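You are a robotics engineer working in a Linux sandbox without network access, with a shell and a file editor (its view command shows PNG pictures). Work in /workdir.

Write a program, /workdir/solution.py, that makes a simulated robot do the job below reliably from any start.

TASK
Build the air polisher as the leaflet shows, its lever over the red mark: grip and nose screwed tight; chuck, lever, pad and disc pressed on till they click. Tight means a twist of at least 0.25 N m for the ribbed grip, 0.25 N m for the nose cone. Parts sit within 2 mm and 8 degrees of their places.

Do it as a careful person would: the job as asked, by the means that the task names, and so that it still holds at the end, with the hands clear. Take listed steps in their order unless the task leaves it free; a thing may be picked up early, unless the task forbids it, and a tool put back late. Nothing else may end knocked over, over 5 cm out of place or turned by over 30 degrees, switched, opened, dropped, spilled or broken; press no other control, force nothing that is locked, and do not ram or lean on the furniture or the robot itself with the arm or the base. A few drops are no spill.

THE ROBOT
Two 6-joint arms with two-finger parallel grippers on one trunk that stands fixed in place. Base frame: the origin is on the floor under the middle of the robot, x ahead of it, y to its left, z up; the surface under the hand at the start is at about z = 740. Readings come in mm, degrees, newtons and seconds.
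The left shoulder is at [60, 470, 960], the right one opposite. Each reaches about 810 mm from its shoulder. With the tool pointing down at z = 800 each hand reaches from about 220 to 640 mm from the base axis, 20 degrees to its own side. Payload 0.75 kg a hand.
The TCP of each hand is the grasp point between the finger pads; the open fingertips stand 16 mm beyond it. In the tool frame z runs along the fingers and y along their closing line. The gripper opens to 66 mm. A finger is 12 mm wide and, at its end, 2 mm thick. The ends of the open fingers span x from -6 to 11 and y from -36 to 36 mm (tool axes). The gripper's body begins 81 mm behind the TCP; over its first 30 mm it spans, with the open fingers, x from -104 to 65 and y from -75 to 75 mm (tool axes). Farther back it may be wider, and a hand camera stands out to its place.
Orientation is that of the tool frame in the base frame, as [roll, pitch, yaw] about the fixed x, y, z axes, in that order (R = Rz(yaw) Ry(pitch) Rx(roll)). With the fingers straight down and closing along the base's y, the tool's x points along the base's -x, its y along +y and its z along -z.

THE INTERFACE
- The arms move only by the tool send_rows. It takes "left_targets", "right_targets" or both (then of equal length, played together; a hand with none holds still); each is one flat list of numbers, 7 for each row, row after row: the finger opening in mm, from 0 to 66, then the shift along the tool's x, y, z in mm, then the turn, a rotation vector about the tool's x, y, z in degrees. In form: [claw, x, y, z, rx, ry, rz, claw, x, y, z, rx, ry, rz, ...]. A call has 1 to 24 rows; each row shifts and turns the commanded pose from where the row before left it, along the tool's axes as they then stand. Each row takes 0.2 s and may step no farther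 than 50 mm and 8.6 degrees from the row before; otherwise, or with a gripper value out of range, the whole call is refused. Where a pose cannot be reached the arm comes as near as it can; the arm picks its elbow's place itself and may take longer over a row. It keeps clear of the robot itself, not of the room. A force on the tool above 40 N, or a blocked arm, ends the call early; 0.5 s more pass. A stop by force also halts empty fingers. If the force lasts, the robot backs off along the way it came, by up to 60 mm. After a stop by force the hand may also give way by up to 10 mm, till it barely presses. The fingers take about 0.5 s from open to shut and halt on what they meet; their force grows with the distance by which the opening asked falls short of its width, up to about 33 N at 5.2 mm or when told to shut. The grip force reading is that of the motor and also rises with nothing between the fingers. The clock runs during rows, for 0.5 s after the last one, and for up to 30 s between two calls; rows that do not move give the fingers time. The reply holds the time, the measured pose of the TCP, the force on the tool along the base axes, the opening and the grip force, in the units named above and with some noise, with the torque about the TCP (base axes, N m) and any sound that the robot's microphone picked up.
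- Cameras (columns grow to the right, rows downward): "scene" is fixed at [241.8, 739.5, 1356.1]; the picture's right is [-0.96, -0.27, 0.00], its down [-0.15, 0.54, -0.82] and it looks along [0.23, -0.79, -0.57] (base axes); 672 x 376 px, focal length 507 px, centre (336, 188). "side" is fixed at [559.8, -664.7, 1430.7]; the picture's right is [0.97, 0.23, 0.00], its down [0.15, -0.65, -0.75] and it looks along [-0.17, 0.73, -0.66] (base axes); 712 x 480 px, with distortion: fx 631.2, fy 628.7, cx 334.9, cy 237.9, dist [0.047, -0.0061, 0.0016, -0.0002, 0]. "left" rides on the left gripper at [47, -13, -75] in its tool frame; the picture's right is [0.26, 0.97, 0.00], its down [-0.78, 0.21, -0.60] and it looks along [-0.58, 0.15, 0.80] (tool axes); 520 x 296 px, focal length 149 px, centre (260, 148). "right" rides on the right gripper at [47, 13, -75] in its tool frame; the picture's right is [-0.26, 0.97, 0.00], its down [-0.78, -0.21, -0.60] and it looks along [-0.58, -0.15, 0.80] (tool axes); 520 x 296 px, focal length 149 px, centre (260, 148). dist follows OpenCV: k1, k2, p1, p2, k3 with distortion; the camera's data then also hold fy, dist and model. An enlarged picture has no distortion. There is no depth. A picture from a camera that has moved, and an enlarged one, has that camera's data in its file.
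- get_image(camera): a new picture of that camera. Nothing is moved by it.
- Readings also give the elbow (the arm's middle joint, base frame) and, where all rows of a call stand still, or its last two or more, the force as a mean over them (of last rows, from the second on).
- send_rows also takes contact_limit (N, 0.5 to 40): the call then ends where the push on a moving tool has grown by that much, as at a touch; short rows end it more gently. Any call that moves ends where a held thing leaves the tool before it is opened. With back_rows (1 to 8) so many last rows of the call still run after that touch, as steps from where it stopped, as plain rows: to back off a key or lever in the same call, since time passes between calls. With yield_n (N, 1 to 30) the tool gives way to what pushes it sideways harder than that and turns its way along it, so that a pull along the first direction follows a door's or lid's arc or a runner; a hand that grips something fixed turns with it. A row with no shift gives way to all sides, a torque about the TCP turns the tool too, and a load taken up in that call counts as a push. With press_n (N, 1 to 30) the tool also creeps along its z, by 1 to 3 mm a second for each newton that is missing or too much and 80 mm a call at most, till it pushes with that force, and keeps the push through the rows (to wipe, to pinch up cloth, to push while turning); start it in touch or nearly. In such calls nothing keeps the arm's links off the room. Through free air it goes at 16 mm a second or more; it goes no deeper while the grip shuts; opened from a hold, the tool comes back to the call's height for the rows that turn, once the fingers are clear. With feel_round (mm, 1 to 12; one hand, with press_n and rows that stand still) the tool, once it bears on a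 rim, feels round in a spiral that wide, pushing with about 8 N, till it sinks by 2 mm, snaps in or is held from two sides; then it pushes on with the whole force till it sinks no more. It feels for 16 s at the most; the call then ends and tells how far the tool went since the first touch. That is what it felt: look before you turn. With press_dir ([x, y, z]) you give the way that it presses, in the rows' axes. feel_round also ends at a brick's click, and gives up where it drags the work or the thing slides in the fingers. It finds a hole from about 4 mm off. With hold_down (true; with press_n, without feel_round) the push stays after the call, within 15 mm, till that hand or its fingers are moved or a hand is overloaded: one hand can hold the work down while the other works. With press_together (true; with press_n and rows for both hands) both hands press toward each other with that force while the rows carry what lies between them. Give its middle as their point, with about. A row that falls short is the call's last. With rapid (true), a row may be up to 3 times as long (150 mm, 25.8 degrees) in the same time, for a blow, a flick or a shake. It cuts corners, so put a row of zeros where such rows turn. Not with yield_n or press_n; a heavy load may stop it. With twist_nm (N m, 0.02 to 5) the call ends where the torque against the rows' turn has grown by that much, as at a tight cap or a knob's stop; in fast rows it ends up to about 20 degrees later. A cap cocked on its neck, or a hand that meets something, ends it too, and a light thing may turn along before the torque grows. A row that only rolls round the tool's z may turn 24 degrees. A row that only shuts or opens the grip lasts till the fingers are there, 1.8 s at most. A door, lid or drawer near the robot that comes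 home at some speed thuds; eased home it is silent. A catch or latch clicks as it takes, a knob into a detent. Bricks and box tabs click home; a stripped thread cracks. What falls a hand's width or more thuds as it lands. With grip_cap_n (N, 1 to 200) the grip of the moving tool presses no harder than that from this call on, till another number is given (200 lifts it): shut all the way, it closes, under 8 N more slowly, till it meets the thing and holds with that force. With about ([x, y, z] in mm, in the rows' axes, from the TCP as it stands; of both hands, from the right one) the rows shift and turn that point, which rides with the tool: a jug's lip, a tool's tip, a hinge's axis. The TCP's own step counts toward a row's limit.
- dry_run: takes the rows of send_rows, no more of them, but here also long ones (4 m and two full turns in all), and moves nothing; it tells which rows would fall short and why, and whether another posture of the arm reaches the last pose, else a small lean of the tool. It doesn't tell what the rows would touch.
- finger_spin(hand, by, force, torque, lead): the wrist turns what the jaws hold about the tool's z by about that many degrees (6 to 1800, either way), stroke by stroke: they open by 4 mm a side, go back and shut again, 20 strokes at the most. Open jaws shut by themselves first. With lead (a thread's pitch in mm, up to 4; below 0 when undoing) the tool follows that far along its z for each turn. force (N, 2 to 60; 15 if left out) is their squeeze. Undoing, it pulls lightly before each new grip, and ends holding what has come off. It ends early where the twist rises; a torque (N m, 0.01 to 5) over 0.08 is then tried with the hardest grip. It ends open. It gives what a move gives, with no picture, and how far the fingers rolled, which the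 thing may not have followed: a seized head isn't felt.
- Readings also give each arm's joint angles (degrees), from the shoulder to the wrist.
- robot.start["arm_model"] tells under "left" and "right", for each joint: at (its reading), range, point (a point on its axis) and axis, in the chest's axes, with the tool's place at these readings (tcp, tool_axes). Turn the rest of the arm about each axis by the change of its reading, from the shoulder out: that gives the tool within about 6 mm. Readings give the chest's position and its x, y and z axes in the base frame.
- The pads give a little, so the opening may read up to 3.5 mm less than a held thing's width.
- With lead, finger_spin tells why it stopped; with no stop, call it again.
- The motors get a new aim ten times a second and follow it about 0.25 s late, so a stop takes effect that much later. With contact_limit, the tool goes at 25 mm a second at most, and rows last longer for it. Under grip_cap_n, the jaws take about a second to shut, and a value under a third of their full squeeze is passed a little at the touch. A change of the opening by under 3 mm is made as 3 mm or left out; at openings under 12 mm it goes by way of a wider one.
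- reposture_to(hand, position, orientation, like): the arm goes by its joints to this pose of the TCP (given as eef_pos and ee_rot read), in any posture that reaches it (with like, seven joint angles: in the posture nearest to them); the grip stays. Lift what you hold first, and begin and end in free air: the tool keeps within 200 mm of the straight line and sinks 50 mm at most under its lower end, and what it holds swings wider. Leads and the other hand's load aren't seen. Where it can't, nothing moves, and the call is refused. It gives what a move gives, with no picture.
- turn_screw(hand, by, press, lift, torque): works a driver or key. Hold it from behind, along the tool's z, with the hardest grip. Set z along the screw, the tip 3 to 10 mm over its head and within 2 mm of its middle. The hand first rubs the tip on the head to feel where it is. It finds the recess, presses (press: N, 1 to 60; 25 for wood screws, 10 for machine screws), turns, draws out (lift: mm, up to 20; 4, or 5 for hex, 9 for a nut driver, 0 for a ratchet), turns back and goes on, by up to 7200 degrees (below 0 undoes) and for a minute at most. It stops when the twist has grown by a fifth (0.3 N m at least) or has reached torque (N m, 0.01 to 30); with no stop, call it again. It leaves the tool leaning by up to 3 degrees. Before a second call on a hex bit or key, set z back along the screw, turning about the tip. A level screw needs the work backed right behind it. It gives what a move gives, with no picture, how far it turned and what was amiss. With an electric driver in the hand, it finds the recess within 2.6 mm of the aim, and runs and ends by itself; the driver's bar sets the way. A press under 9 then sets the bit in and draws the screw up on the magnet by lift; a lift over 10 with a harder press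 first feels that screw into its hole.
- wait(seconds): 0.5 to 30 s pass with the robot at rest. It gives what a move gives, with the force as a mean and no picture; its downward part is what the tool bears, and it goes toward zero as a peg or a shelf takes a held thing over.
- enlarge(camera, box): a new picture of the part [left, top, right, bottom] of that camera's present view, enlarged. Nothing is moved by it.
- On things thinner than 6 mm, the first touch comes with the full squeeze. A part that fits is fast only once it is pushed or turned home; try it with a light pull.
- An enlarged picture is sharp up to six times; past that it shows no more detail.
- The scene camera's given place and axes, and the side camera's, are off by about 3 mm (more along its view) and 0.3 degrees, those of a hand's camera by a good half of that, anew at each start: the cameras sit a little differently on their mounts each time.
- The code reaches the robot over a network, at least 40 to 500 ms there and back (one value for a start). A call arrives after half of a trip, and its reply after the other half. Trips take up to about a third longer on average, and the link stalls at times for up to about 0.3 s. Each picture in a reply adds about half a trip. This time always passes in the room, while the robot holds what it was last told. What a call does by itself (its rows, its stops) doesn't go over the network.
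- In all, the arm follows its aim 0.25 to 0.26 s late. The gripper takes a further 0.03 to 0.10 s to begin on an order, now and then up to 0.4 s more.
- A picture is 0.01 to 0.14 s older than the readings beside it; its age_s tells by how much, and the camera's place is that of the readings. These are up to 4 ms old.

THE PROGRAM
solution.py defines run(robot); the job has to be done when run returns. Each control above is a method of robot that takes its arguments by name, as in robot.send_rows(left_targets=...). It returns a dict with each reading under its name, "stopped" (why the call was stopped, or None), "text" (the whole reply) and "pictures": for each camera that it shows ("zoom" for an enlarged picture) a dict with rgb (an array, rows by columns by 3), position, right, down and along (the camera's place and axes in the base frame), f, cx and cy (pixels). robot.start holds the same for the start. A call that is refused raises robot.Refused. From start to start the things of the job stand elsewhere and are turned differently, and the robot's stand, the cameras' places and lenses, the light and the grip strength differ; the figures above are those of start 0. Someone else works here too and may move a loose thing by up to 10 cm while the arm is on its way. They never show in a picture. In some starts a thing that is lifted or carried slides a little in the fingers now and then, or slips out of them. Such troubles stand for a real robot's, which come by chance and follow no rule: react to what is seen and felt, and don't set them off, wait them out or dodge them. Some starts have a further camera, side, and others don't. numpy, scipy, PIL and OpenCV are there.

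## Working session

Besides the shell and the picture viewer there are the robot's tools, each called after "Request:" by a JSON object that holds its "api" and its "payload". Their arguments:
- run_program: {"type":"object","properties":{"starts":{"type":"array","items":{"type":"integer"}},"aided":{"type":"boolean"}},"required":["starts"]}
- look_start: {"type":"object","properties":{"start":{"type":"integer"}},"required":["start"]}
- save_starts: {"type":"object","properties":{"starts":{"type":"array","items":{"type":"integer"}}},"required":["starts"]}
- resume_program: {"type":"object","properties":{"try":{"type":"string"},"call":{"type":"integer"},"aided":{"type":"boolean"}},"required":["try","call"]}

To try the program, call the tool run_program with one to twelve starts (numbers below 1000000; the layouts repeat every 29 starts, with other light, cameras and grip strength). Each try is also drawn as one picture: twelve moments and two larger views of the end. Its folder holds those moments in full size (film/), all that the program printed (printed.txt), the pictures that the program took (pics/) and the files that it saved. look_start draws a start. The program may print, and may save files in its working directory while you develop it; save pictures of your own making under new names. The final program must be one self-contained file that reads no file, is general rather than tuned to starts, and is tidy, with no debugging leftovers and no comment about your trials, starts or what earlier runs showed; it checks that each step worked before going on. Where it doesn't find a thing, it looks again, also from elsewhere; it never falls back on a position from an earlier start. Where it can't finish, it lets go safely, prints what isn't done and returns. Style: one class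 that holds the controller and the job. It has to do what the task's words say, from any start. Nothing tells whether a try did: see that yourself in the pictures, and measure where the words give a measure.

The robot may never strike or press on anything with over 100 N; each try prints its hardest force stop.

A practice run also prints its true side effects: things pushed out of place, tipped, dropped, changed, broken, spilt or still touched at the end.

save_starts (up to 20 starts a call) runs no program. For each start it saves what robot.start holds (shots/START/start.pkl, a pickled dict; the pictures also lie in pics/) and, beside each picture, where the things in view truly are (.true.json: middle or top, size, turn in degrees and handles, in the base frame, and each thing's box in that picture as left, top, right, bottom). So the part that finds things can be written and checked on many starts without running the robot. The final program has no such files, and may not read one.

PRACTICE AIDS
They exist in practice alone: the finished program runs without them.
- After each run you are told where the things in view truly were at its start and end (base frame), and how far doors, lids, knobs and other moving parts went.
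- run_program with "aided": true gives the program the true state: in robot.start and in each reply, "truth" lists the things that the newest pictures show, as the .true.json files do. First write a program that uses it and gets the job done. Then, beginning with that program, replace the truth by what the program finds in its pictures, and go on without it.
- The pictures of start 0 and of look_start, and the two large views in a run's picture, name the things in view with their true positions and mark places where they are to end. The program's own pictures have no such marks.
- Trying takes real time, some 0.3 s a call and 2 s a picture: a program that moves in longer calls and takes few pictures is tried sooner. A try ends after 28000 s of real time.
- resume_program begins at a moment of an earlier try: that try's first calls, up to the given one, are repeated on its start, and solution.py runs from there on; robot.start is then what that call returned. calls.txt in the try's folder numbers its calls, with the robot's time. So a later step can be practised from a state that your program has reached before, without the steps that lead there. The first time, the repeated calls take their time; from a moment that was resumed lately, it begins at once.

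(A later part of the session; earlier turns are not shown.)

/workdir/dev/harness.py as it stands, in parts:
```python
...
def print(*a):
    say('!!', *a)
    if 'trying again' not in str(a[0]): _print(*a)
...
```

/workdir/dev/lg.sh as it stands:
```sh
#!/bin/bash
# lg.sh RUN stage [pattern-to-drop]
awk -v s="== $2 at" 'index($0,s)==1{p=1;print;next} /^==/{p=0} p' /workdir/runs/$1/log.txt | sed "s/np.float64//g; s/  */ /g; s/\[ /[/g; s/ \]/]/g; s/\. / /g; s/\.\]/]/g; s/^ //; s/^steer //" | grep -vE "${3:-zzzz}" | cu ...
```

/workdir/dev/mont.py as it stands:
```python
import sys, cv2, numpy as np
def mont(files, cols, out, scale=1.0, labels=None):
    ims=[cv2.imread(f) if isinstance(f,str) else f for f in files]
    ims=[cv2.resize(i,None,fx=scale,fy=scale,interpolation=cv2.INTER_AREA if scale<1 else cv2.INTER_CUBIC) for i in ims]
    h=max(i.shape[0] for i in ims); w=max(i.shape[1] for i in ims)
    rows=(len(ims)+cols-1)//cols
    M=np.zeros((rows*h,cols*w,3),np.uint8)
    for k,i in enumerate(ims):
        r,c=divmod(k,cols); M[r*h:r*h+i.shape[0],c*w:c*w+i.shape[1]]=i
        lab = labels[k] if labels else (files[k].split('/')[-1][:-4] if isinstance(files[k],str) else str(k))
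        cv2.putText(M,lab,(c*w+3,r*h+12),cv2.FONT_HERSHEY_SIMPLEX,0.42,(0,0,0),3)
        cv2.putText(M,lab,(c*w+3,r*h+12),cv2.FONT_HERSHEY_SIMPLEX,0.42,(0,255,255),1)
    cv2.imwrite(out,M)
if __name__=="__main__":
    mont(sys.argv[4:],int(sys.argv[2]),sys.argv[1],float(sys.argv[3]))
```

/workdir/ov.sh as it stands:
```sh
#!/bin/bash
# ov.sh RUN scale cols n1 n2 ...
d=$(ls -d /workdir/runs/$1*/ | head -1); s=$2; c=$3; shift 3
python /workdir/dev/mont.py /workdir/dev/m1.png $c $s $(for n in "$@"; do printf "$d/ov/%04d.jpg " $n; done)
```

Request:
{"api": "run_program", "payload": {"starts": [0,2,6,9,13,16]}}

```text
start 0: the program ran to its end; ended at 2123 s after 1484 calls; force stops 0; side effects: none; picture: runs/033_start0/film.png
truly, at the start (base frame, mm): tail head middle [341.0, -118.0, 771.0], turned -94.0 degrees; exhaust ring middle [328.0, -257.0, 760.0], turned -94.0 degrees; locating pin middle [533.0, 113.0, 779.0], turned -92.0 degrees; ball bearing middle [381.0, 175.0, 762.0], turned -92.0 degrees; end plate middle [385.0, 249.0, 760.0], turned -92.0 degrees; ball bearing middle [434.0, 174.0, 762.0], turned -92.0 degrees; end plate middle [459.0, 247.0, 760.0], turned -92.0 degrees; motor cylinder middle [535.0, 245.0, 776.0], turned -92.0 degrees; rotor middle [530.0, 171.0, 796.0], turned -92.0 degrees; vane middle [379.0, 117.0, 765.0], turned -92.0 degrees; vane middle [415.0, 116.0, 765.0], turned -92.0 degrees; vane middle [451.0, 115.0, 765.0], turned -92.0 degrees; vane middle [487.0, 114.0, 765.0], turned -92.0 degrees; shaft spacer middle [480.0, 172.0, 764.0], turned -92.0 degrees; ribbed grip middle [480.0, -263.0, 794.0], turned -94.0 degrees; nose cone middle [422.0, -163.0, 771.0], turned -94.0 degrees
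truly, at the end (base frame, mm): tail head middle [488.0, 0.0, 776.0], turned -89.0 degrees; exhaust ring middle [495.0, 1.0, 791.0], turned -34.0 degrees; locating pin middle [515.0, 0.0, 824.0], turned -123.0 degrees; ball bearing middle [494.0, 0.0, 805.0], turned -114.0 degrees; end plate middle [495.0, 0.0, 807.0], turned -90.0 degrees; ball bearing middle [494.0, 0.0, 857.0], turned -114.0 degrees; end plate middle [495.0, 0.0, 855.0], turned -89.0 degrees; motor cylinder middle [495.0, 0.0, 831.0], turned -88.0 degrees; rotor middle [494.0, 0.0, 851.0], turned 1.0 degrees; vane middle [495.0, -11.0, 831.0], turned 90.0 degrees; vane middle [505.0, 0.0, 831.0], turned -180.0 degrees; vane middle [531.0, -179.0, 745.0], turned 13.0 degrees; vane middle [483.0, 0.0, 831.0], turned 0.0 degrees; shaft spacer middle [494.0, 0.0, 871.0], turned -111.0 degrees; ribbed grip middle [495.0, 0.0, 833.0], turned -87.0 degrees; nose cone middle [495.0, 0.0, 875.0], turned -118.0 degrees
done ['disc'] calls 1484 real 5060

start 2: the program ran to its end; ended at 2669 s after 1397 calls; force stops 0; side effects: none; picture: runs/033_start2/film.png
truly, at the start (base frame, mm): tail head middle [457.0, -143.0, 771.0], turned -102.0 degrees; exhaust ring middle [423.0, -279.0, 760.0], turned -102.0 degrees; locating pin middle [600.0, 126.0, 779.0], turned -93.0 degrees; ball bearing middle [448.0, 191.0, 762.0], turned -93.0 degrees; end plate middle [454.0, 265.0, 760.0], turned -93.0 degrees; ball bearing middle [502.0, 188.0, 762.0], turned -93.0 degrees; end plate middle [528.0, 261.0, 760.0], turned -93.0 degrees; motor cylinder middle [603.0, 258.0, 776.0], turned -93.0 degrees; rotor middle [598.0, 184.0, 796.0], turned -93.0 degrees; vane middle [446.0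, 133.0, 765.0], turned -93.0 degrees; vane middle [482.0, 131.0, 765.0], turned -93.0 degrees; vane middle [518.0, 130.0, 765.0], turned -93.0 degrees; vane middle [554.0, 128.0, 765.0], turned -93.0 degrees; shaft spacer middle [548.0, 186.0, 764.0], turned -93.0 degrees; ribbed grip middle [573.0, -307.0, 794.0], turned -102.0 degrees; nose cone middle [530.0, -200.0, 771.0], turned -102.0 degrees
truly, at the end (base frame, mm): tail head middle [488.0, 0.0, 776.0], turned -90.0 degrees; exhaust ring middle [495.0, 0.0, 791.0], turned -101.0 degrees; locating pin middle [515.0, 0.0, 824.0], turned -107.0 degrees; ball bearing middle [495.0, 0.0, 805.0], turned -114.0 degrees; end plate middle [495.0, 0.0, 807.0], turned -90.0 degrees; ball bearing middle [495.0, 0.0, 857.0], turned -113.0 degrees; end plate middle [495.0, 0.0, 855.0], turned -93.0 degrees; motor cylinder middle [495.0, 0.0, 831.0], turned -92.0 degrees; rotor middle [495.0, 0.0, 851.0], turned 1.0 degrees; vane middle [496.0, -12.0, 831.0], turned 91.0 degrees; vane middle [505.0, 0.0, 831.0], turned -179.0 degrees; vane middle [495.0, 10.0, 831.0], turned -89.0 degrees; vane middle [485.0, 0.0, 831.0], turned 1.0 degrees; shaft spacer middle [495.0, 0.0, 871.0], turned -147.0 degrees; ribbed grip middle [495.0, 0.0, 833.0], turned -90.0 degrees; nose cone middle [495.0, 0.0, 875.0], turned -93.0 degrees
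done ['disc'] calls 1397 real 6301

start 6: the program ran to its end; ended at 2005 s after 1395 calls; force stops 0; side effects: none; picture: runs/033_start6/film.png
truly, at the start (base frame, mm): tail head middle [431.0, -137.0, 771.0], turned -70.0 degrees; exhaust ring middle [474.0, -270.0, 760.0], turned -70.0 degrees; locating pin middle [596.0, 161.0, 779.0], turned -82.0 degrees; ball bearing middle [436.0, 197.0, 762.0], turned -82.0 degrees; end plate middle [428.0, 271.0, 760.0], turned -82.0 degrees; ball bearing middle [489.0, 205.0, 762.0], turned -82.0 degrees; end plate middle [501.0, 281.0, 760.0], turned -82.0 degrees; motor cylinder middle [576.0, 291.0, 776.0], turned -82.0 degrees; rotor middle [584.0, 218.0, 796.0], turned -82.0 degrees; vane middle [443.0, 140.0, 765.0], turned -82.0 degrees; vane middle [479.0, 145.0, 765.0], turned -82.0 degrees; vane middle [515.0, 150.0, 765.0], turned -82.0 degrees; vane middle [550.0, 154.0, 765.0], turned -82.0 degrees; shaft spacer middle [535.0, 211.0, 764.0], turned -82.0 degrees; ribbed grip middle [615.0, -215.0, 794.0], turned -70.0 degrees; nose cone middle [523.0, -146.0, 771.0], turned -70.0 degrees
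truly, at the end (base frame, mm): tail head middle [488.0, 0.0, 776.0], turned -90.0 degrees; exhaust ring middle [495.0, 0.0, 791.0], turned -75.0 degrees; locating pin middle [515.0, 0.0, 824.0], turned -105.0 degrees; ball bearing middle [495.0, 0.0, 805.0], turned -94.0 degrees; end plate middle [495.0, 0.0, 807.0], turned -89.0 degrees; ball bearing middle [495.0, 0.0, 857.0], turned -97.0 degrees; end plate middle [495.0, 0.0, 855.0], turned -88.0 degrees; motor cylinder middle [495.0, 0.0, 831.0], turned -89.0 degrees; rotor middle [495.0, 0.0, 851.0], turned 0.0 degrees; vane middle [495.0, -11.0, 831.0], turned 90.0 degrees; vane middle [505.0, 0.0, 831.0], turned 176.0 degrees; vane middle [495.0, 10.0, 831.0], turned -90.0 degrees; vane middle [483.0, 0.0, 831.0], turned 0.0 degrees; shaft spacer middle [495.0, 0.0, 871.0], turned -92.0 degrees; ribbed grip middle [495.0, 0.0, 833.0], turned -67.0 degrees; nose cone middle [495.0, 0.0, 875.0], turned -35.0 degrees
done ['disc'] calls 1395 real 4571

start 9: the program ran to its end; ended at 728 s after 486 calls; force stops 0; side effects: none; picture: runs/033_start9/film.png
truly, at the start (base frame, mm): tail head middle [387.0, -117.0, 771.0], turned -83.0 degrees; exhaust ring middle [400.0, -256.0, 760.0], turned -83.0 degrees; locating pin middle [491.0, 131.0, 779.0], turned -92.0 degrees; ball bearing middle [339.0, 194.0, 762.0], turned -92.0 degrees; end plate middle [343.0, 268.0, 760.0], turned -92.0 degrees; ball bearing middle [393.0, 192.0, 762.0], turned -92.0 degrees; end plate middle [417.0, 266.0, 760.0], turned -92.0 degrees; motor cylinder middle [493.0, 263.0, 776.0], turned -92.0 degrees; rotor middle [489.0, 189.0, 796.0], turned -92.0 degrees; vane middle [337.0, 136.0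, 765.0], turned -92.0 degrees; vane middle [373.0, 135.0, 765.0], turned -92.0 degrees; vane middle [409.0, 134.0, 765.0], turned -92.0 degrees; vane middle [445.0, 133.0, 765.0], turned -92.0 degrees; shaft spacer middle [439.0, 191.0, 764.0], turned -92.0 degrees; ribbed grip middle [550.0, -233.0, 794.0], turned -83.0 degrees; nose cone middle [475.0, -146.0, 771.0], turned -83.0 degrees
truly, at the end (base frame, mm): tail head middle [488.0, 0.0, 776.0], turned -91.0 degrees; exhaust ring middle [495.0, 0.0, 791.0], turned -104.0 degrees; locating pin middle [516.0, -1.0, 824.0], turned -117.0 degrees; ball bearing middle [496.0, -1.0, 805.0], turned -54.0 degrees; end plate middle [495.0, 0.0, 807.0], turned -91.0 degrees; ball bearing middle [392.0, 194.0, 762.0], turned -93.0 degrees; end plate middle [417.0, 267.0, 760.0], turned -93.0 degrees; motor cylinder middle [496.0, -1.0, 831.0], turned -89.0 degrees; rotor middle [496.0, -1.0, 851.0], turned -91.0 degrees; vane middle [486.0, -1.0, 831.0], turned -1.0 degrees; vane middle [371.0, 137.0, 765.0], turned -93.0 degrees; vane middle [407.0, 135.0, 765.0], turned -93.0 degrees; vane middle [443.0, 134.0, 765.0], turned -93.0 degrees; shaft spacer middle [438.0, 192.0, 764.0], turned -93.0 degrees; ribbed grip middle [550.0, -233.0, 794.0], turned -83.0 degrees; nose cone middle [474.0, -146.0, 771.0], turned -83.0 degrees
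GAVE UP vane 1
done ['turn vane 1'] calls 486 real 1009

start 13: the program ran to its end; ended at 3354 s after 1881 calls; force stops 2, the hardest at 40 N; side effects: none; picture: runs/033_start13/film.png
truly, at the start (base frame, mm): tail head middle [365.0, -117.0, 771.0], turned -103.0 degrees; exhaust ring middle [329.0, -252.0, 760.0], turned -103.0 degrees; locating pin middle [519.0, 107.0, 779.0], turned -89.0 degrees; ball bearing middle [364.0, 162.0, 762.0], turned -89.0 degrees; end plate middle [365.0, 236.0, 760.0], turned -89.0 degrees; ball bearing middle [418.0, 163.0, 762.0], turned -89.0 degrees; end plate middle [439.0, 237.0, 760.0], turned -89.0 degrees; motor cylinder middle [515.0, 239.0, 776.0], turned -89.0 degrees; rotor middle [514.0, 165.0, 796.0], turned -89.0 degrees; vane middle [365.0, 104.0, 765.0], turned -89.0 degrees; vane middle [401.0, 105.0, 765.0], turned -89.0 degrees; vane middle [437.0, 105.0, 765.0], turned -89.0 degrees; vane middle [473.0, 106.0, 765.0], turned -89.0 degrees; shaft spacer middle [464.0, 164.0, 764.0], turned -89.0 degrees; ribbed grip middle [478.0, -282.0, 794.0], turned -103.0 degrees; nose cone middle [437.0, -174.0, 771.0], turned -103.0 degrees
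truly, at the end (base frame, mm): tail head middle [488.0, 0.0, 776.0], turned -90.0 degrees; exhaust ring middle [495.0, 0.0, 791.0], turned -48.0 degrees; locating pin middle [515.0, 0.0, 824.0], turned -102.0 degrees; ball bearing middle [495.0, 0.0, 805.0], turned -93.0 degrees; end plate middle [495.0, 0.0, 807.0], turned -92.0 degrees; ball bearing middle [495.0, 0.0, 857.0], turned -85.0 degrees; end plate middle [495.0, 0.0, 855.0], turned -94.0 degrees; motor cylinder middle [495.0, 1.0, 831.0], turned -93.0 degrees; rotor middle [495.0, 0.0, 851.0], turned 3.0 degrees; vane middle [496.0, -10.0, 831.0], turned 93.0 degrees; vane middle [505.0, 0.0, 831.0], turned -177.0 degrees; vane middle [494.0, 12.0, 831.0], turned -87.0 degrees; vane middle [484.0, -1.0, 831.0], turned 3.0 degrees; shaft spacer middle [495.0, 0.0, 871.0], turned -102.0 degrees; ribbed grip middle [495.0, 0.0, 833.0], turned -132.0 degrees; nose cone middle [495.0, 0.0, 875.0], turned -35.0 degrees
done ['disc'] calls 1881 real 7285

start 16: the program ran to its end; ended at 2585 s after 1618 calls; force stops 0; side effects: none; picture: runs/033_start16/film.png
truly, at the start (base frame, mm): tail head middle [368.0, -131.0, 771.0], turned -84.0 degrees; exhaust ring middle [377.0, -271.0, 760.0], turned -84.0 degrees; locating pin middle [565.0, 137.0, 779.0], turned -110.0 degrees; ball bearing middle [441.0, 245.0, 762.0], turned -110.0 degrees; end plate middle [468.0, 314.0, 760.0], turned -110.0 degrees; ball bearing middle [491.0, 226.0, 762.0], turned -110.0 degrees; end plate middle [538.0, 288.0, 760.0], turned -110.0 degrees; motor cylinder middle [609.0, 261.0, 776.0], turned -110.0 degrees; rotor middle [581.0, 193.0, 796.0], turned -110.0 degrees; vane middle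 [421.0, 190.0, 765.0], turned -110.0 degrees; vane middle [454.0, 178.0, 765.0], turned -110.0 degrees; vane middle [488.0, 165.0, 765.0], turned -110.0 degrees; vane middle [522.0, 153.0, 765.0], turned -110.0 degrees; shaft spacer middle [535.0, 210.0, 764.0], turned -110.0 degrees; ribbed grip middle [528.0, -252.0, 794.0], turned -84.0 degrees; nose cone middle [455.0, -163.0, 771.0], turned -84.0 degrees
truly, at the end (base frame, mm): tail head middle [488.0, 0.0, 776.0], turned -90.0 degrees; exhaust ring middle [495.0, 0.0, 791.0], turned -124.0 degrees; locating pin middle [514.0, 0.0, 824.0], turned -104.0 degrees; ball bearing middle [495.0, 0.0, 805.0], turned -155.0 degrees; end plate middle [495.0, 0.0, 807.0], turned -89.0 degrees; ball bearing middle [495.0, 0.0, 857.0], turned -126.0 degrees; end plate middle [495.0, 0.0, 855.0], turned -90.0 degrees; motor cylinder middle [495.0, 0.0, 831.0], turned -91.0 degrees; rotor middle [495.0, 1.0, 851.0], turned 0.0 degrees; vane middle [495.0, -11.0, 831.0], turned 90.0 degrees; vane middle [505.0, 0.0, 831.0], turned -180.0 degrees; vane middle [494.0, 12.0, 831.0], turned -90.0 degrees; vane middle [485.0, 0.0, 831.0], turned 0.0 degrees; shaft spacer middle [495.0, 1.0, 871.0], turned -125.0 degrees; ribbed grip middle [495.0, 0.0, 833.0], turned -77.0 degrees; nose cone middle [495.0, 0.0, 875.0], turned -80.0 degrees
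done ['disc'] calls 1618 real 5629
```

```bash
cd /workdir && for s in 0 2 6 9 13 16; do echo "--- $s"; grep -E "^!!|SEEK|FOUND|PASS|SLID|heard: [^s]|placed.*False|sunk False" runs/033_start$s/log.txt | grep -v "^!! done" | sed 's/  */ /g' | cut -c1-130 | uniq -c | head -24; done
```

```text
--- 0
      1  placed ring [-1.33 -0.89 0.42] [ 0.27 0.83 56.44] False tail yaw -0.2
      1  SLID [ 0.82 0.06 -0.77] [-1.04 -3.93 -1.56]
      1  SLID [ 0.22 -0.01 -0.17] [-0.3 -4.94 -0.06]
      1  SLID [ 1.26 -0.03 -1.81] [ 0.21 -0.3 0.29]
      1  SLID [4.6 0.06 5.39] [0.06 0.02 0.4 ]
      1  #590 heard: thud
      1  placed upper plate [ 1.78 -0.28 0.59] [-0.24 -0.29 0.47] False tail yaw -0.5
      1  placed upper plate [ 1.35 -0.96 0.61] [-0.35 -0.32 0.54] False tail yaw -0.7
      1  placed upper plate [ 1.37 -1.49 0.64] [-0.34 -0.21 0.96] False tail yaw -0.3
      1  SLID [ 2.87 0.67 -6.25] [-0.17 3.81 -0.09]
      1  SLID [-3.07 0.31 -8.22] [-0.23 -1.75 0.46]
      1 !! pad: stopped in row 3 (right hand): the held thing left the tool; the commanded pose is now the measured one; trying again
      1  SLID [-9.17 -0.06 3. ] [ 0.9 -0.56 -1.37]
--- 2
      1  SLID [-0.2 -0.07 2.04] [ 0.97 2.5 -0.44]
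      1  SEEK lower plate [456. 271. 760.]
      1  FOUND [473.8 228.8 759.6] tilt 0 52s
      1  SLID [0.58 0.08 2.71] [ 0.07 -1.21 0.02]
      1  SLID [ 0.02 -0.04 -1.59] [-0.06 -0.55 0.27]
      1  SLID [-0.16 -0.04 -1.7 ] [-0.3 -0.21 0.41]
--- 6
      1  SLID [ 0.44 -0.01 -2.17] [ 0.37 -1.42 -0.17]
      1  SLID [-0.14 -0.05 0.19] [-0.58 4.77 0.25]
      1 !! lower plate: stopped in row 9 (left hand): the held thing left the tool; the commanded pose is now the measured one; trying aga
      1  SEEK lower plate [426. 270. 881.]
      1  FOUND [426.3 271. 760.4] tilt 0 54s
      1  SLID [ 0.43 0.29 -0.26] [ 1.8 -4.35 2.8 ]
      1  SLID [-0.71 -0.03 -1.56] [ 0.1 0.1 -0.18]
      1 !! nose: stopped in row 10 (right hand): the held thing left the tool; the commanded pose is now the measured one; trying again
      1  SEEK nose [ 521. -148. 792.]
      1  FOUND [ 521. -148.1 771.2] tilt 0 40s
      1  SLID [ 2.79 0.6 -6.68] [ 0.01 3.26 -0.08]
      1  SLID [-2.32 0.78 5.41] [ 1.68 -2.39 -1.4 ]
--- 9
      1 !! tail: something holds the right hand back; trying again
      1  SLID [ 2. 0.19 -1.46] [ 0.26 -0.25 -0.1 ]
      1 !! ring: the jaws do not get round the ring; trying again
      1  SLID [0.22 0.1 0.25] [-0.12 4.33 0.07]
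      1  SLID [ 1.14 -0.05 -0.86] [-0.79 -4.31 -1.38]
      1 !! vane 1: SVD did not converge; trying again
      1  SEEK vane 1 [485. -10. 831.]
      1  FOUND [631.5 -54.5 748.7] tilt 91 35s
      7 !! vane 1: the vane 1 is out of reach; trying again
      1 !! GAVE UP vane 1
--- 13
      1 !! tail: stopped in row 6 (right hand): the held thing left the tool; the commanded pose is now the measured one; trying again
      1  SEEK tail [ 368. -120. 853.]
      1  FOUND [ 366.1 -114.2 771.4] tilt 0 69s
      1 !! tail: stopped in row 7 (left hand): the arm was blocked; the commanded pose is now the measured one; trying again
      1 !! tail: stopped in row 7 (left hand): the force on the tool passed its limit at 40 N (the readings are from after the stop); the 
      1 !! tail: stopped in row 9 (left hand): the force on the tool passed its limit at 40 N (the readings are from after the stop); the 
      1  SLID [ 0.04 -0.12 0.29] [-0.03 4.97 0. ]
      1  SLID [ 0.8 -0.02 -0.57] [-1.61 -5.93 -4.02]
      1 !! cylinder: stopped in row 7 (left hand): the held thing left the tool; the commanded pose is now the measured one; trying again
      1  SEEK cylinder [511. 241. 887.]
      1  FOUND [489.2 246.3 776.6] tilt 0 67s
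      1  SLID [ 1.24 0.01 -1.26] [ -0.5 -16.79 -0.17]
      1  SLID [ 0.17 0.19 -0.18] [ 0.39 -5.08 -0.19]
      1  placed cylinder [ 0.22 -1.24 3.88] [-11.07 -15.62 2. ] False tail yaw 1.3
      1  SLID [ 1.37 0.06 -0.94] [ 0.17 -14.52 0.15]
      1  SLID [ 0.58 -0.01 -0.36] [-0.05 -4.61 -0.07]
      1  SEEK cylinder [490. 8. 840.]
      1  FOUND [486.5 7.3 835.6] tilt 16 41s
      1 !! nose: stopped in row 7 (right hand): the held thing left the tool; the commanded pose is now the measured one; trying again
      1  SEEK nose [ 440. -169. 875.]
      1  FOUND [ 436.4 -171. 771.3] tilt 0 44s
      1 !! lever: something holds the right hand back; trying again
      1  SLID [ 2.12 -0.38 3.48] [-1.4 -0.33 0.81]
      1 !! disc: stopped in row 7 (right hand): the held thing left the tool; the commanded pose is now the measured one; trying again
--- 16
      1  SLID [ 0.02 -0.03 -1.59] [ 0.33 -0.52 -0.15]
      1  SLID [ 0.02 0.06 -0. ] [-0.46 -3.26 -1.45]
      1  SLID [-0.21 -0.1 0.08] [-0.28 -6.17 0.09]
      1  SLID [ 3.53 0.92 -8. ] [ 1.01 4.73 -0.29]
      1  SLID [-1.23 0.07 -0.76] [ 0.76 -21.43 -0.28]
      1  SLID [-0.8 0.18 -2.2 ] [ 0.61 -8.05 -0.13]
      1  #1270 heard: thud, thud | stopped in row 2 (right hand): the held thing left the tool; the commanded pose is now the measured one
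      1 !! pad: stopped in row 2 (right hand): the held thing left the tool; the commanded pose is now the measured one; trying again
      1  SEEK pad [490. -1. 919.]
      1  FOUND [ 625.3 -239.3 751.9] tilt 53 277s
      1  SLID [-1.56 -0.13 -0.15] [ 0.37 -0.07 -0.18]
```

```bash
cd /workdir && dev/lg.sh 033_start0 "vane 3" '^#[0-9]+ [lr] |^grip|^settle' 150 | head -70
```

```text
== vane 3 at call 544, time 749, real 1155
hold left cost 4.8 lean 30 az 0 world-lean 30 at [-3.4 0 36] spot [3.5 0 12.5] room 20 0s
travel #546 l [451 118 827] off [-0 -0 0] q [32 35 89 37 48 -88]
fit left board+4 #547L n=199 0.45 
refit vane 3 #547L n=36 0.49 
fit left board+4 #549L n=208 0.52 
refit vane 3 #549L n=84 0.55 
travel #554 r [467 -139 926] off [-1 0 -1] q [30 24 86 30 53 -64]
travel #558 l [468 -5 921] off [0 -1 -4] q [57 50 43 -26 73 60]
refit pin+9 #559L n=584 0.48 
refit pin+9 #560R n=437 0.44 
refit vane 3 #559L n=58 0.41 #560R n=68 0.58 
SLID [4.6 0.06 5.39] [0.06 0.02 0.4]
refit pin+9 #562L n=678 0.54 
refit pin+9 #563R n=462 0.43 
refit vane 3 #562L n=92 0.38 #563R n=107 0.50 
enter rotor
refit pin+9 #566L n=684 0.56 
refit pin+9 #567R n=460 0.43 
refit vane 3 #566L n=90 0.46 #567R n=93 0.47 
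in [0.44 0.4 -1.8]
down [1.55 -1.38 32.82] [-7.6, 10.1, 2.2]
fit pin+9 #574L n=864 0.50 
fit pin+9 #575R n=634 0.36 
sunk True
```

```bash
cd /workdir && dev/lg.sh 033_start0 "vane 3" 'zzz' 150 | sed -n '22,50p'; dev/lg.sh 033_start0 "turn vane 4" 'fit' 150 | head -20; ./ov.sh 033_start0 0.7 2 566 567 574 575
```

```text
refit vane 3 #562L n=92 0.38 #563R n=107 0.50 
enter rotor
#564 l [0.5 0.5 6.6] -> [0.3 0 0.5] F [-7.2, 9.5, 0.1]
settle 1 calls [0.25 0.04 0.52]
#565 l [0.8 -0.7 6.3] -> [0.2 -0.1 1.3] F [1.7, -1.7, 0.7]
refit pin+9 #566L n=684 0.56 
refit pin+9 #567R n=460 0.43 
refit vane 3 #566L n=90 0.46 #567R n=93 0.47 
in [0.44 0.4 -1.8]
#568 l [-1.1 0.2 9] -> [0.9 -1 3.9] F [1.0, -1.0, 2.0]
#569 l [0.9 -1 5.1] -> [1.4 -1.5 4.8] F [-7.6, 10.1, 2.2]
down [1.55 -1.38 32.82] [-7.6, 10.1, 2.2]
grip #571 l 17.8 17.7
grip #573 l 66.0 66.0
fit pin+9 #574L n=864 0.50 
fit pin+9 #575R n=634 0.36 
sunk True
== turn vane 4 at call 575, time 800, real 1214
travel #578 l [395 106 937] off [-0 0 2] q [47 13 101 0 39 -3]
travel #581 r [496 -6 925] off [-0 0 -0] q [42 41 59 21 51 -34]
#584 r [0.5 1.3 6.7] -> [-1.5 -0.3 -2.1] F [2.2, 2.3, 2.4]
#585 r [-1.9 -0.7 -7.1] -> [0.9 -0.3 -0.1] F [-8.0, -7.6, -0.5]
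#586 r [1.3 0 4.9] -> [0.5 0.6 2.3] F [3.4, 3.0, 1.7]
settle 3 calls [0.48 0.59 2.35]
#587 r [0.5 0.6 5.3] -> [0.3 0.4 2.1] F [3.8, 2.1, 1.4]
#588 r [0.3 0.4 2.1] -> [0.4 0.4 1.6] F [3.3, 2.4, 1.9]
#589 r [0.4 0.4 1.6] -> [-0.7 -0.3 -1] F [3.6, 4.1, 0.9]
settle 3 calls [-0.65 -0.3 -1]
#590 heard: thud
grip #590 r 0.0 7.6
grip #593 r 28 27.6
guess rotor #594R n=272 0.58 #595L n=135 0.68 4 [121, 122, 126, 188, 189, 129, 124, 112, 113] at [496 -4 852] tilt 1 yaw 134
#598 r [0.5 -0.2 6.4] -> [1.1 0.7 3.6] F [1.9, 2.3, 2.1]
#599 r [1.1 0.7 3.6] -> [-0.1 -0.6 -0.7] F [2.8, 3.7, 2.2]
settle 2 calls [-0.07 -0.58 -0.66]
#600 r [-0.1 -0.6 2.3] -> [-0.8 -0.7 -1.2] F [2.2, 2.0, 2.3]
#601 r [-1.2 -1.1 -6.2] -> [0.7 0 1.1] F [-7.6, -6.1, -0.8]
```

View /workdir/dev/m1.png

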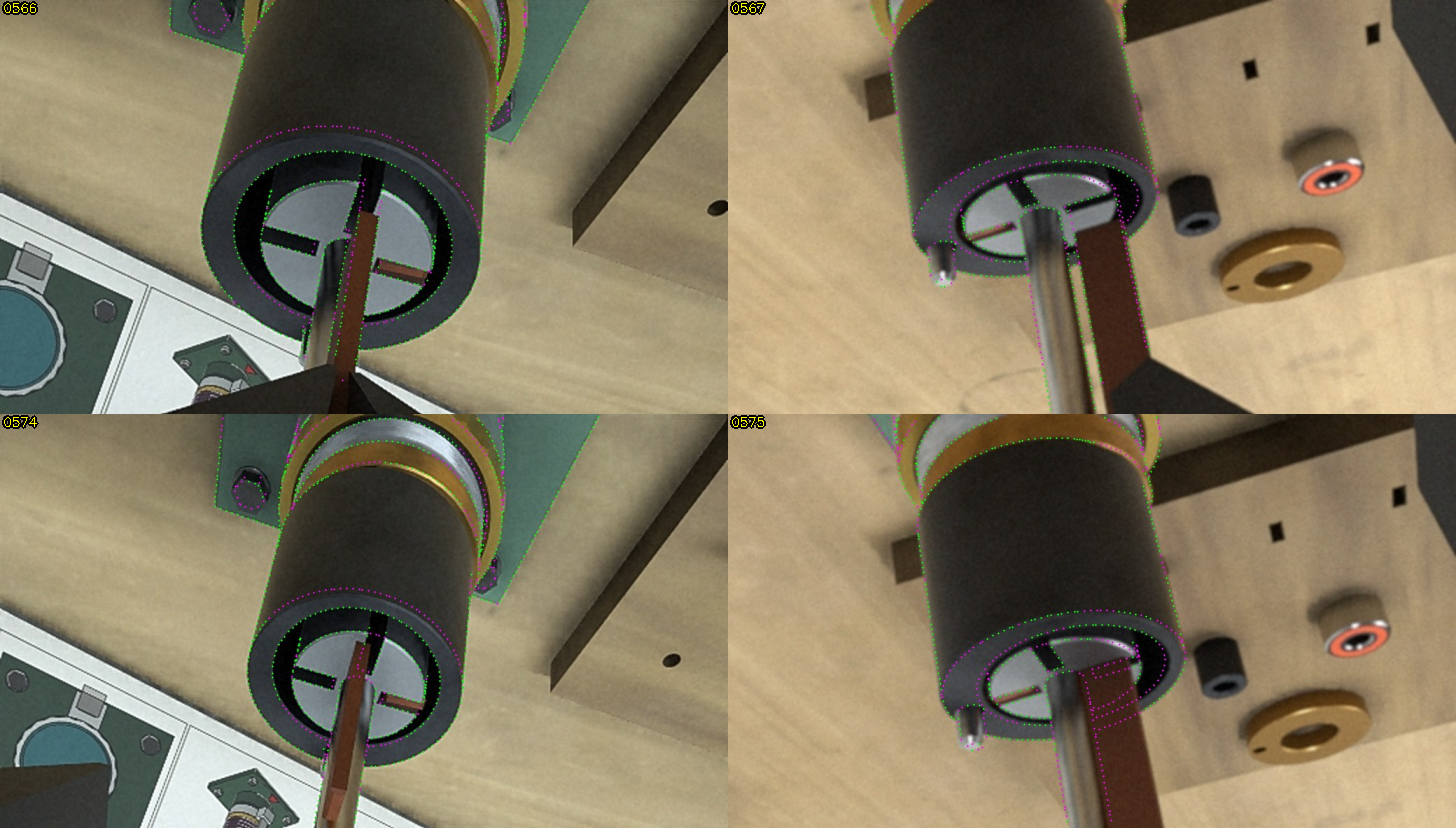

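```bash
cd /workdir && ./ov.sh 033_start0 0.7 2 559 560 562 563
```

```text
(no output)
```

View /workdir/dev/m1.png

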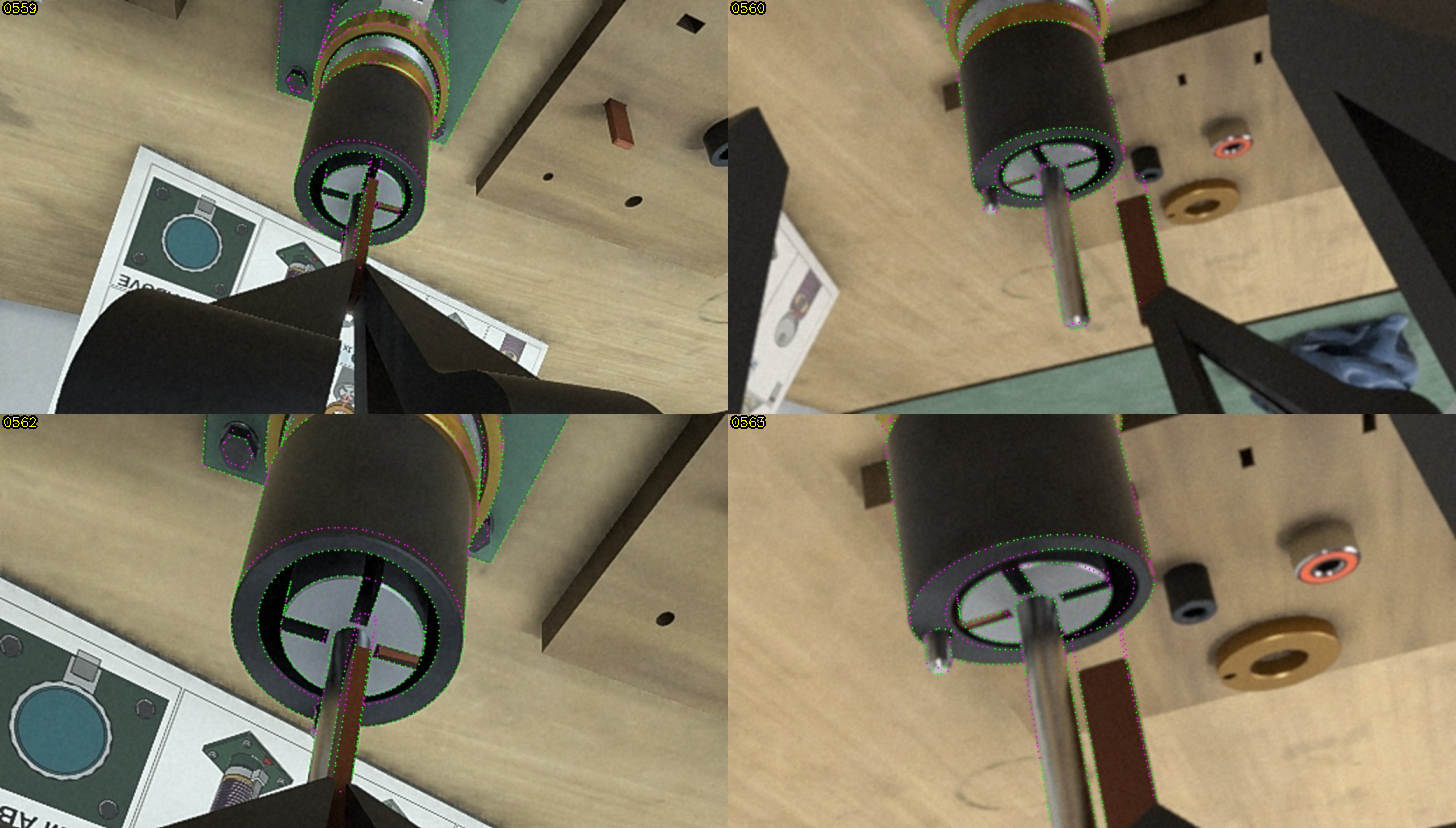

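```bash
cd /workdir && cat > dev/downs.py <<'EOF'
import sys,re,glob
for f in sorted(glob.glob('/workdir/runs/%s_start*/log.txt'%sys.argv[1])):
    out=[]
    for l in open(f):
        if l.startswith('=='): st=l.split(' at call')[0][3:]; out.append('|'+''.join(w[:3] for w in st.split())) if not st.startswith('turn') else None
        if l.startswith('   down'): out.append('%.0f'%float(re.findall(r'-?[\d.]+',l)[2]))
        if 'placed' in l and 'False' in l: out.append('X')
        if 'heard: snap' in l: out.append('snap')
    print(f.split('/')[-2][4:],' '.join(out))
EOF
python dev/downs.py 033; dev/lg.sh 033_start9 "vane 1" '^grip|^settle' 140 | sed -n '12,44p'
```

```text
start0 |sur |tai -0 |lowbea 1 |rin 0 X 0 |pin 1 |lowpla 0 |rot 1 |cyl 35 |van1 12 |van2 13 |van3 33 |van4 14 |upppla 1 X 1 X 1 X 0 |uppbea 6 |spa 1 |gri 4 |nos 5 |lev 0 snap |chu 1 snap |pad 2 snap |dis 1 snap |wit
start13 |sur |tai -0 |lowbea 1 |rin 1 |pin -0 |lowpla 1 |rot 1 |cyl 11 X 10 1 |van1 13 |van2 12 |van3 10 |van4 13 |upppla 1 |uppbea 4 |spa 23 |gri 5 |nos 4 |lev 4 snap |chu 3 snap |pad 3 snap |dis X 2 snap |wit
start16 |sur |tai 0 |lowbea 1 |rin 1 |pin -0 |lowpla 0 |rot 1 |cyl 2 |van1 12 |van2 12 |van3 16 |van4 13 |upppla 1 |uppbea 5 |spa 3 |gri 5 |nos 4 |lev 3 snap |chu 2 snap |pad 3 snap |dis 2 snap |wit
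start2 |sur |tai 0 |lowbea 1 |rin 1 |pin 1 |lowpla 1 |rot 0 |cyl 2 |van1 12 |van2 13 |van3 13 |van4 12 |upppla 1 |uppbea 5 |spa 32 |gri 5 |nos 5 |lev 2 snap |chu 1 snap |pad 2 snap |dis 1 snap |wit
start6 |sur |tai 0 |lowbea 2 |rin 2 |pin 1 |lowpla 1 |rot -0 |cyl 1 |van1 13 |van2 20 |van3 13 |van4 12 |upppla 1 |uppbea 4 |spa 2 |gri 5 |nos 5 |lev 5 snap |chu 2 snap |pad 2 snap |dis 2 snap |wit
start9 |sur |tai 0 |lowbea 1 |rin 1 |pin 1 |lowpla 1 |rot 0 |cyl 1 |van1 13 |wit
#402 l [-0.1 -1.1 3.2] -> [-0.1 -1 0.9] F [1.8, -0.7, 2.1]
#403 l [-0.1 -1 0.9] -> [-0.5 -0.9 0.5] F [-0.1, 0.0, 2.9]
#404 l [-0.5 -0.9 0.5] -> [-0.3 -0.4 0.2] F [-0.5, 0.0, 1.8]
#406 l [0 0 -18] -> [0.5 0.7 1] F [1.1, -1.0, -3.0]
travel #407 r [465 -143 926] off [1 1 -2] q [32 25 86 28 51 -64]
travel #411 l [466 -9 922] off [1 1 4] q [56 49 43 -26 73 61]
refit pin+7 #412L n=602 0.45 
refit pin+7 #413R n=436 0.53 
refit vane 1 #412L n=48 0.43 #413R n=63 0.78 
refit pin+7 #415L n=637 0.50 
refit pin+7 #416R n=452 0.54 
refit vane 1 #415L n=74 0.46 #416R n=89 0.62 
enter rotor
#417 l [1.5 -0.1 3.6] -> [1 0.2 3.9] F [-3.3, 4.9, 0.1]
#418 l [1 0.2 3.9] -> [-0.6 -0 0.8] F [2.0, -2.6, 2.6]
#419 l [-0.6 -0 0.8] -> [1 0.6 0.2] F [-7.0, 8.8, -1.3]
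#420 l [1 0.6 0.2] -> [1.4 -0 2.7] F [-6.2, 10.7, -2.3]
#421 l [1.4 -0 2.7] -> [-0.3 -0.5 1.9] F [2.8, -2.5, 1.8]
#422 l [-0.3 -0.5 1.9] -> [0.6 0.4 1.5] F [2.5, -3.5, 1.8]
#423 l [0.6 0.4 1.5] -> [-0.2 -0.5 1] F [-3.8, 6.1, 0.1]
#424 l [0.3 -1.3 6.8] -> [-0.2 -0.6 1.3] F [3.0, -5.0, 1.3]
refit pin+7 #425L n=631 0.52 
refit pin+7 #426R n=455 0.54 
refit vane 1 #425L n=70 0.47 #426R n=73 0.59 
in [-0.02 -0.42 -1.87]
#427 l [-1.5 -0.7 9] -> [-0.1 -0.9 4] F [-0.2, -1.3, 2.3]
#428 l [-0.1 -0.9 5] -> [-0.2 -0.6 0.7] F [2.3, -2.8, 1.3]
#429 l [-0.2 -0.6 6.7] -> [-0.1 -1 -0] F [1.3, -2.3, 1.5]
#430 l [-0.1 -1 8.1] -> [-0.4 0 -0.6] F [1.4, -2.8, 2.2]
down [-0.32 0.11 13.41] [1.4, -2.8, 2.2]
fit pin+7 #435L n=778 0.49 
!! vane 1: SVD did not converge; trying again
hold right cost 3.7 lean 30 az 0 world-lean 30 at [-3.4 0 36] spot [3.5 0 12.5] room 20 0s
```

```bash
cd /workdir && dev/lg.sh 033_start13 "tail" '^settle|^guess|^refit|^fit' 170 | sed -n '8,50p'
```

```text
#21 r [1.8 2.5 6.3] -> [-0.4 1.1 2] F [1.6, 2.6, 1.5]
#22 r [-0.4 1.1 2] -> [0.8 -0.3 0.6] F [0.0, 1.1, 3.1]
grip #23 r 0.0 47.3
#24 r [0 0 -18] -> [-0.8 -2.2 -3.7] F [1.4, 3.2, -5.9]
travel #25 l [405 99 877] off [-2 -1 -1] q [49 21 103 -4 28 4]
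#26 stopped in row 6 (right hand): the held thing left the tool; the commanded pose is now the measured one
!! tail: stopped in row 6 (right hand): the held thing left the tool; the commanded pose is now the measured one; trying again
grip #30 r 16.0 16.1
grip #32 r 66.0 66.0
SEEK tail [368 -120 853]
travel #33 l [266 76 923] off [-0 1 -1] q [64 6 115 -4 30 3]
travel #34 r [302 -195 923] off [2 -1 1] q [49 -7 130 -1 30 -0]
travel #59 l [300 210 980] off [-1 -1 -1] q [59 -9 119 -25 53 61]
FOUND [366.1 -114.2 771.4] tilt 0 69s
hold left cost 4.2 lean 30 az -50 world-lean 30 at [0 0 23] spot [3.5 0 12.5] room 20 3s
travel #60 r [300 -210 980] off [0 -1 -1] q [57 -9 120 -23 54 57]
travel #61 l [372 -113 841] off [-1 0 -2] q [63 53 52 -2 44 2]
#65 l [0.8 0.5 6.4] -> [0.9 0.8 -1] F [2.5, -2.5, 2.2]
#66 l [0.9 0.8 -1] -> [-0.3 1.5 -1.9] F [-5.5, 10.9, 0.4]
#67 l [-0.3 1.5 1.1] -> [0.7 -0.7 1.9] F [-5.6, 10.2, 1.9]
#68 l [0.7 -0.7 1.9] -> [0.6 -0.6 2.1] F [-1.8, 3.6, 0.0]
#69 l [0.6 -0.6 2.1] -> [0.4 -0.4 0.9] F [2.5, -4.1, 1.1]
grip #70 l 0.0 47.3
#71 l [0 0 -18] -> [-0.1 -2 5.2] F [-3.9, 6.8, -3.4]
#72 right hand out of reach, approached as far as the arm can: row 9 (row 9: the arm would meet the other arm; short by 17.0 mm and 3.0 degrees)
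travel #72 r [404 -95 877] off [-69 -60 67] q [53 3 113 -14 44 33]
#74 stopped in row 7 (left hand): the arm was blocked; the commanded pose is now the measured one
!! tail: stopped in row 7 (left hand): the arm was blocked; the commanded pose is now the measured one; trying again
#77 right hand out of reach, approached as far as the arm can: row 7 (row 7: the arm would meet the other arm; short by 4.0 mm and 1.0 degrees)
travel #77 r [404 -95 877] off [-15 -35 48] q [47 11 107 -7 35 12]
#79 stopped in row 7 (left hand): the force on the tool passed its limit at 40 N (the readings are from after the stop); the commanded pose is now the measured one
!! tail: stopped in row 7 (left hand): the force on the tool passed its limit at 40 N (the readings are from after the stop); the commanded pose is now the measured one; 
#82 right hand out of reach, approached as far as the arm can: row 5 (row 5: the arm would meet the other arm; short by 6.0 mm and 1.0 degrees)
travel #82 r [404 -95 877] off [-4 -8 11] q [47 19 103 -2 31 2]
#84 stopped in row 9 (left hand): the force on the tool passed its limit at 40 N (the readings are from after the stop); the commanded pose is now the measured one
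!! tail: stopped in row 9 (left hand): the force on the tool passed its limit at 40 N (the readings are from after the stop); the commanded pose is now the measured one; 
travel #87 r [404 -95 877] off [-1 -1 2] q [47 21 102 -1 29 0]
travel #90 l [493 7 848] off [-0 -2 6] q [48 46 63 -1 41 -2]
enter fixture
#96 l [-2.2 1.3 4.8] -> [-0.8 0.6 -1.7] F [-5.9, 7.8, -0.9]
#97 l [-1.8 1.7 -6.7] -> [1.1 -1.8 0.7] F [-7.0, 8.8, -1.5]
#98 l [2.1 -2.9 5.7] -> [0.3 -1.3 3.6] F [3.8, -5.3, -2.4]
#99 l [0.3 -1.3 3.6] -> [-0.9 -0 -0] F [3.7, -5.8, -2.3]
```

```bash
cd /workdir && for s in 0 16; do dev/lg.sh 033_start$s "pad" '^settle|^#[0-9]+ [lr] |^fit|^refit pin|^guess' 120 | head -32; done; grep -n "guess vane" runs/033_start9/log.txt | sed 's/  */ /g' | cut -c1-130 | awk '{print}' | head -14
```

```text
== pad at call 1324, time 1909, real 4429
hold right cost 1.9 lean 25 az 30 world-lean 25 at [0 0 17] spot [3.5 0 12.5] room 20 4s
travel #1326 r [481 -185 819] off [-1 2 2] q [35 28 102 -3 24 14]
refit pad #1327R n=115 0.45 
refit pad #1329R n=225 0.48 
grip #1333 r 0.0 42.1
travel #1336 r [493 -6 981] off [1 -0 -1] q [46 45 39 3 70 1]
refit pad #1337R n=123 0.39 #1338L n=90 0.56 
refit pad #1340R n=207 0.22 #1341L n=114 0.43 ('kept', [46, 28, 37]) 
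enter chuck
refit pad #1343R n=255 0.15 #1344L n=126 0.55 ('kept', [49, 25, 38]) 
refit pad #1349R n=244 0.17 #1350L n=117 0.56 ('kept', [52, 20, 42]) 
refit pad #1352R n=236 0.09 #1353L n=111 0.58 ('kept', [32, 29, 11]) 
refit pad #1357R n=273 0.31 #1358L n=85 0.09 ('WIDE', [21, 24, 8]) 
SLID [2.87 0.67 -6.25] [-0.17 3.81 -0.09]
refit pad #1361R n=251 0.33 #1362L n=90 0.07 ('kept', [39, 24, 14]) 
refit pad #1372R n=242 0.36 #1373L n=82 0.06 ('kept', [43, 35, 33]) 
refit pad #1381R n=217 0.39 #1382L n=34 0.03 ('WIDE', [-29, 38, -1]) 
SLID [-3.07 0.31 -8.22] [-0.23 -1.75 0.46]
refit pad #1383R n=219 0.40 #1384L n=37 0.01 ('kept', [50, 39, 25]) 
#1385 stopped in row 3 (right hand): the held thing left the tool; the commanded pose is now the measured one
!! pad: stopped in row 3 (right hand): the held thing left the tool; the commanded pose is now the measured one; trying 
travel #1389 r [498 -3 968] off [0 0 -0] q [46 43 45 3 64 2]
refit pad #1390R n=135 0.34 #1391L n=65 0.59 ('WIDE', [37, 39, 45]) 
SLID [-9.17 -0.06 3] [0.9 -0.56 -1.37]
refit pad #1393R n=207 0.26 #1394L n=75 0.54 ('kept', [51, 47, 42]) 
enter chuck
refit pad #1396R n=232 0.28 #1397L n=95 0.62 ('kept', [74, 65, 63]) 
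refit pad #1403R n=246 0.29 #1404L n=96 0.60 ('kept', [76, 37, 61]) 
refit pad #1407R n=218 0.31 #1408L n=75 0.59 ('kept', [68, 48, 58]) 
refit pad #1413R n=246 0.29 #1414L n=92 0.61 ('kept', [77, 70, 63]) 
in [0.3 0.37 -2.02]
== pad at call 1215, time 2036, real 4764
hold right cost 1.4 lean 30 az 30 world-lean 30 at [0 0 17] spot [3.5 0 12.5] room 20 3s
travel #1218 r [514 -171 819] off [1 -2 -1] q [33 32 97 3 19 -7]
refit pad #1219R n=111 0.58 
refit pad #1221R n=216 0.58 
grip #1226 r 0.0 41.0
travel #1229 r [490 -1 982] off [2 -1 -2] q [48 40 50 -1 59 0]
refit pad #1230R n=132 0.52 #1231L n=88 0.47 
SLID [-0.21 -0.1 0.08] [-0.28 -6.17 0.09]
refit pad #1233R n=259 0.41 #1234L n=88 0.01 ('WIDE', [35, 41, 39]) 
SLID [3.53 0.92 -8] [1.01 4.73 -0.29]
refit pad #1236R n=227 0.41 #1237L n=95 0.04 ('kept', [47, 36, 35]) 
enter chuck
refit pad #1252R n=218 0.49 #1253L n=63 0.05 ('WIDE', [16, 56, 56]) 
SLID [-1.23 0.07 -0.76] [0.76 -21.43 -0.28]
refit pad #1260R n=277 0.47 #1261L n=70 0.09 ('WIDE', [58, 71, 2]) 
SLID [-0.8 0.18 -2.2] [0.61 -8.05 -0.13]
refit pad #1266R n=305 0.48 #1267L n=88 0.05 ('kept', [91, 87, 87]) 
in [0.95 -1.32 -1.62]
#1270 heard: thud, thud | stopped in row 2 (right hand): the held thing left the tool; the commanded pose is now the mea
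!! pad: stopped in row 2 (right hand): the held thing left the tool; the commanded pose is now the measured one; trying 
grip #1274 r 34.2 34.0
grip #1276 r 66.0 66.1
SEEK pad [490 -1 919]
travel #1279 l [342 162 923] off [-0 -1 3] q [48 2 120 -1 30 -2]
travel #1281 r [423 -74 950] off [1 -1 1] q [48 20 89 -2 41 0]
refit left board+22 #1282R n=671 0.51 
refit left board+22 #1283L n=622 0.57 
travel #1312 r [469 -98 950] off [-0 0 1] q [36 27 78 21 54 -51]
refit left board+22 #1313R n=617 0.49 
refit left board+22 #1314L n=635 0.57 
travel #1344 r [395 -31 950] off [0 -0 0] q [60 27 78 -24 54 52]
522: guess vane 1 #452R n=92 0.05 #453L n=30 0.01 0 [-13] at [495. 88. 742.] tilt 90 yaw 84
523: guess vane 1 #454R n=108 0.04 #455L n=85 0.01 0 [-24] at [482. 77. 745.] tilt 90 yaw -6
524: guess vane 1 #456R n=105 0.03 #457L n=84 0.00 0 [-24] at [487. 77. 745.] tilt 90 yaw 174
525: guess vane 1 #458R n=87 0.03 #459L n=27 0.01 0 [-14] at [492. 88. 742.] tilt 90 yaw -102
526: guess vane 1 #460R n=59 0.32 #461L n=50 0.03 0 [4] at [455. 22. 742.] tilt 89 yaw 179
527: guess vane 1 #462R n=59 0.32 #463L n=48 0.05 0 [4] at [455. 22. 742.] tilt 91 yaw -1
528: guess vane 1 #464R n=0 0.00 #465L n=27 0.61 0 [12] at [471. 38. 743.] tilt 91 yaw 60
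529: guess vane 1 #464R n=0 0.00 #465L n=26 0.64 0 [12] at [471. 38. 743.] tilt 91 yaw 59
530: guess vane 1 #466R n=95 0.45 #467L n=63 0.39 0 [43] at [632. -54. 749.] tilt 91 yaw 73
531: guess vane 1 #466R n=94 0.47 #467L n=63 0.39 0 [45] at [632. -55. 749.] tilt 91 yaw 74
532: guess vane 1 #468R n=0 0.00 #469L n=0 0.00 0 [0, 0, 0, 0, 0] at [485. -10. 759.] tilt 0 yaw -1
533: guess vane 1 #468R n=0 0.00 #469L n=0 0.00 0 [0] at [485. -10. 759.] tilt 0 yaw -1
534: guess vane 1 #470R n=0 0.00 #471L n=0 0.00 0 [0, 0, 0, 0, 0] at [485. -10. 799.] tilt 0 yaw -1
535: guess vane 1 #470R n=0 0.00 #471L n=0 0.00 0 [0] at [485. -10. 799.] tilt 0 yaw -1
```

```bash
cd /workdir && python dev/mont.py dev/m1.png 3 0.55 runs/033_start16/ov/{1230,1233,1234}.jpg runs/033_start0/ov/{1340,1341,1352}.jpg runs/033_start9/ov/{0466,0467}.jpg runs/033_start0/ov/1353.jpg
```

```text
(no output)
```

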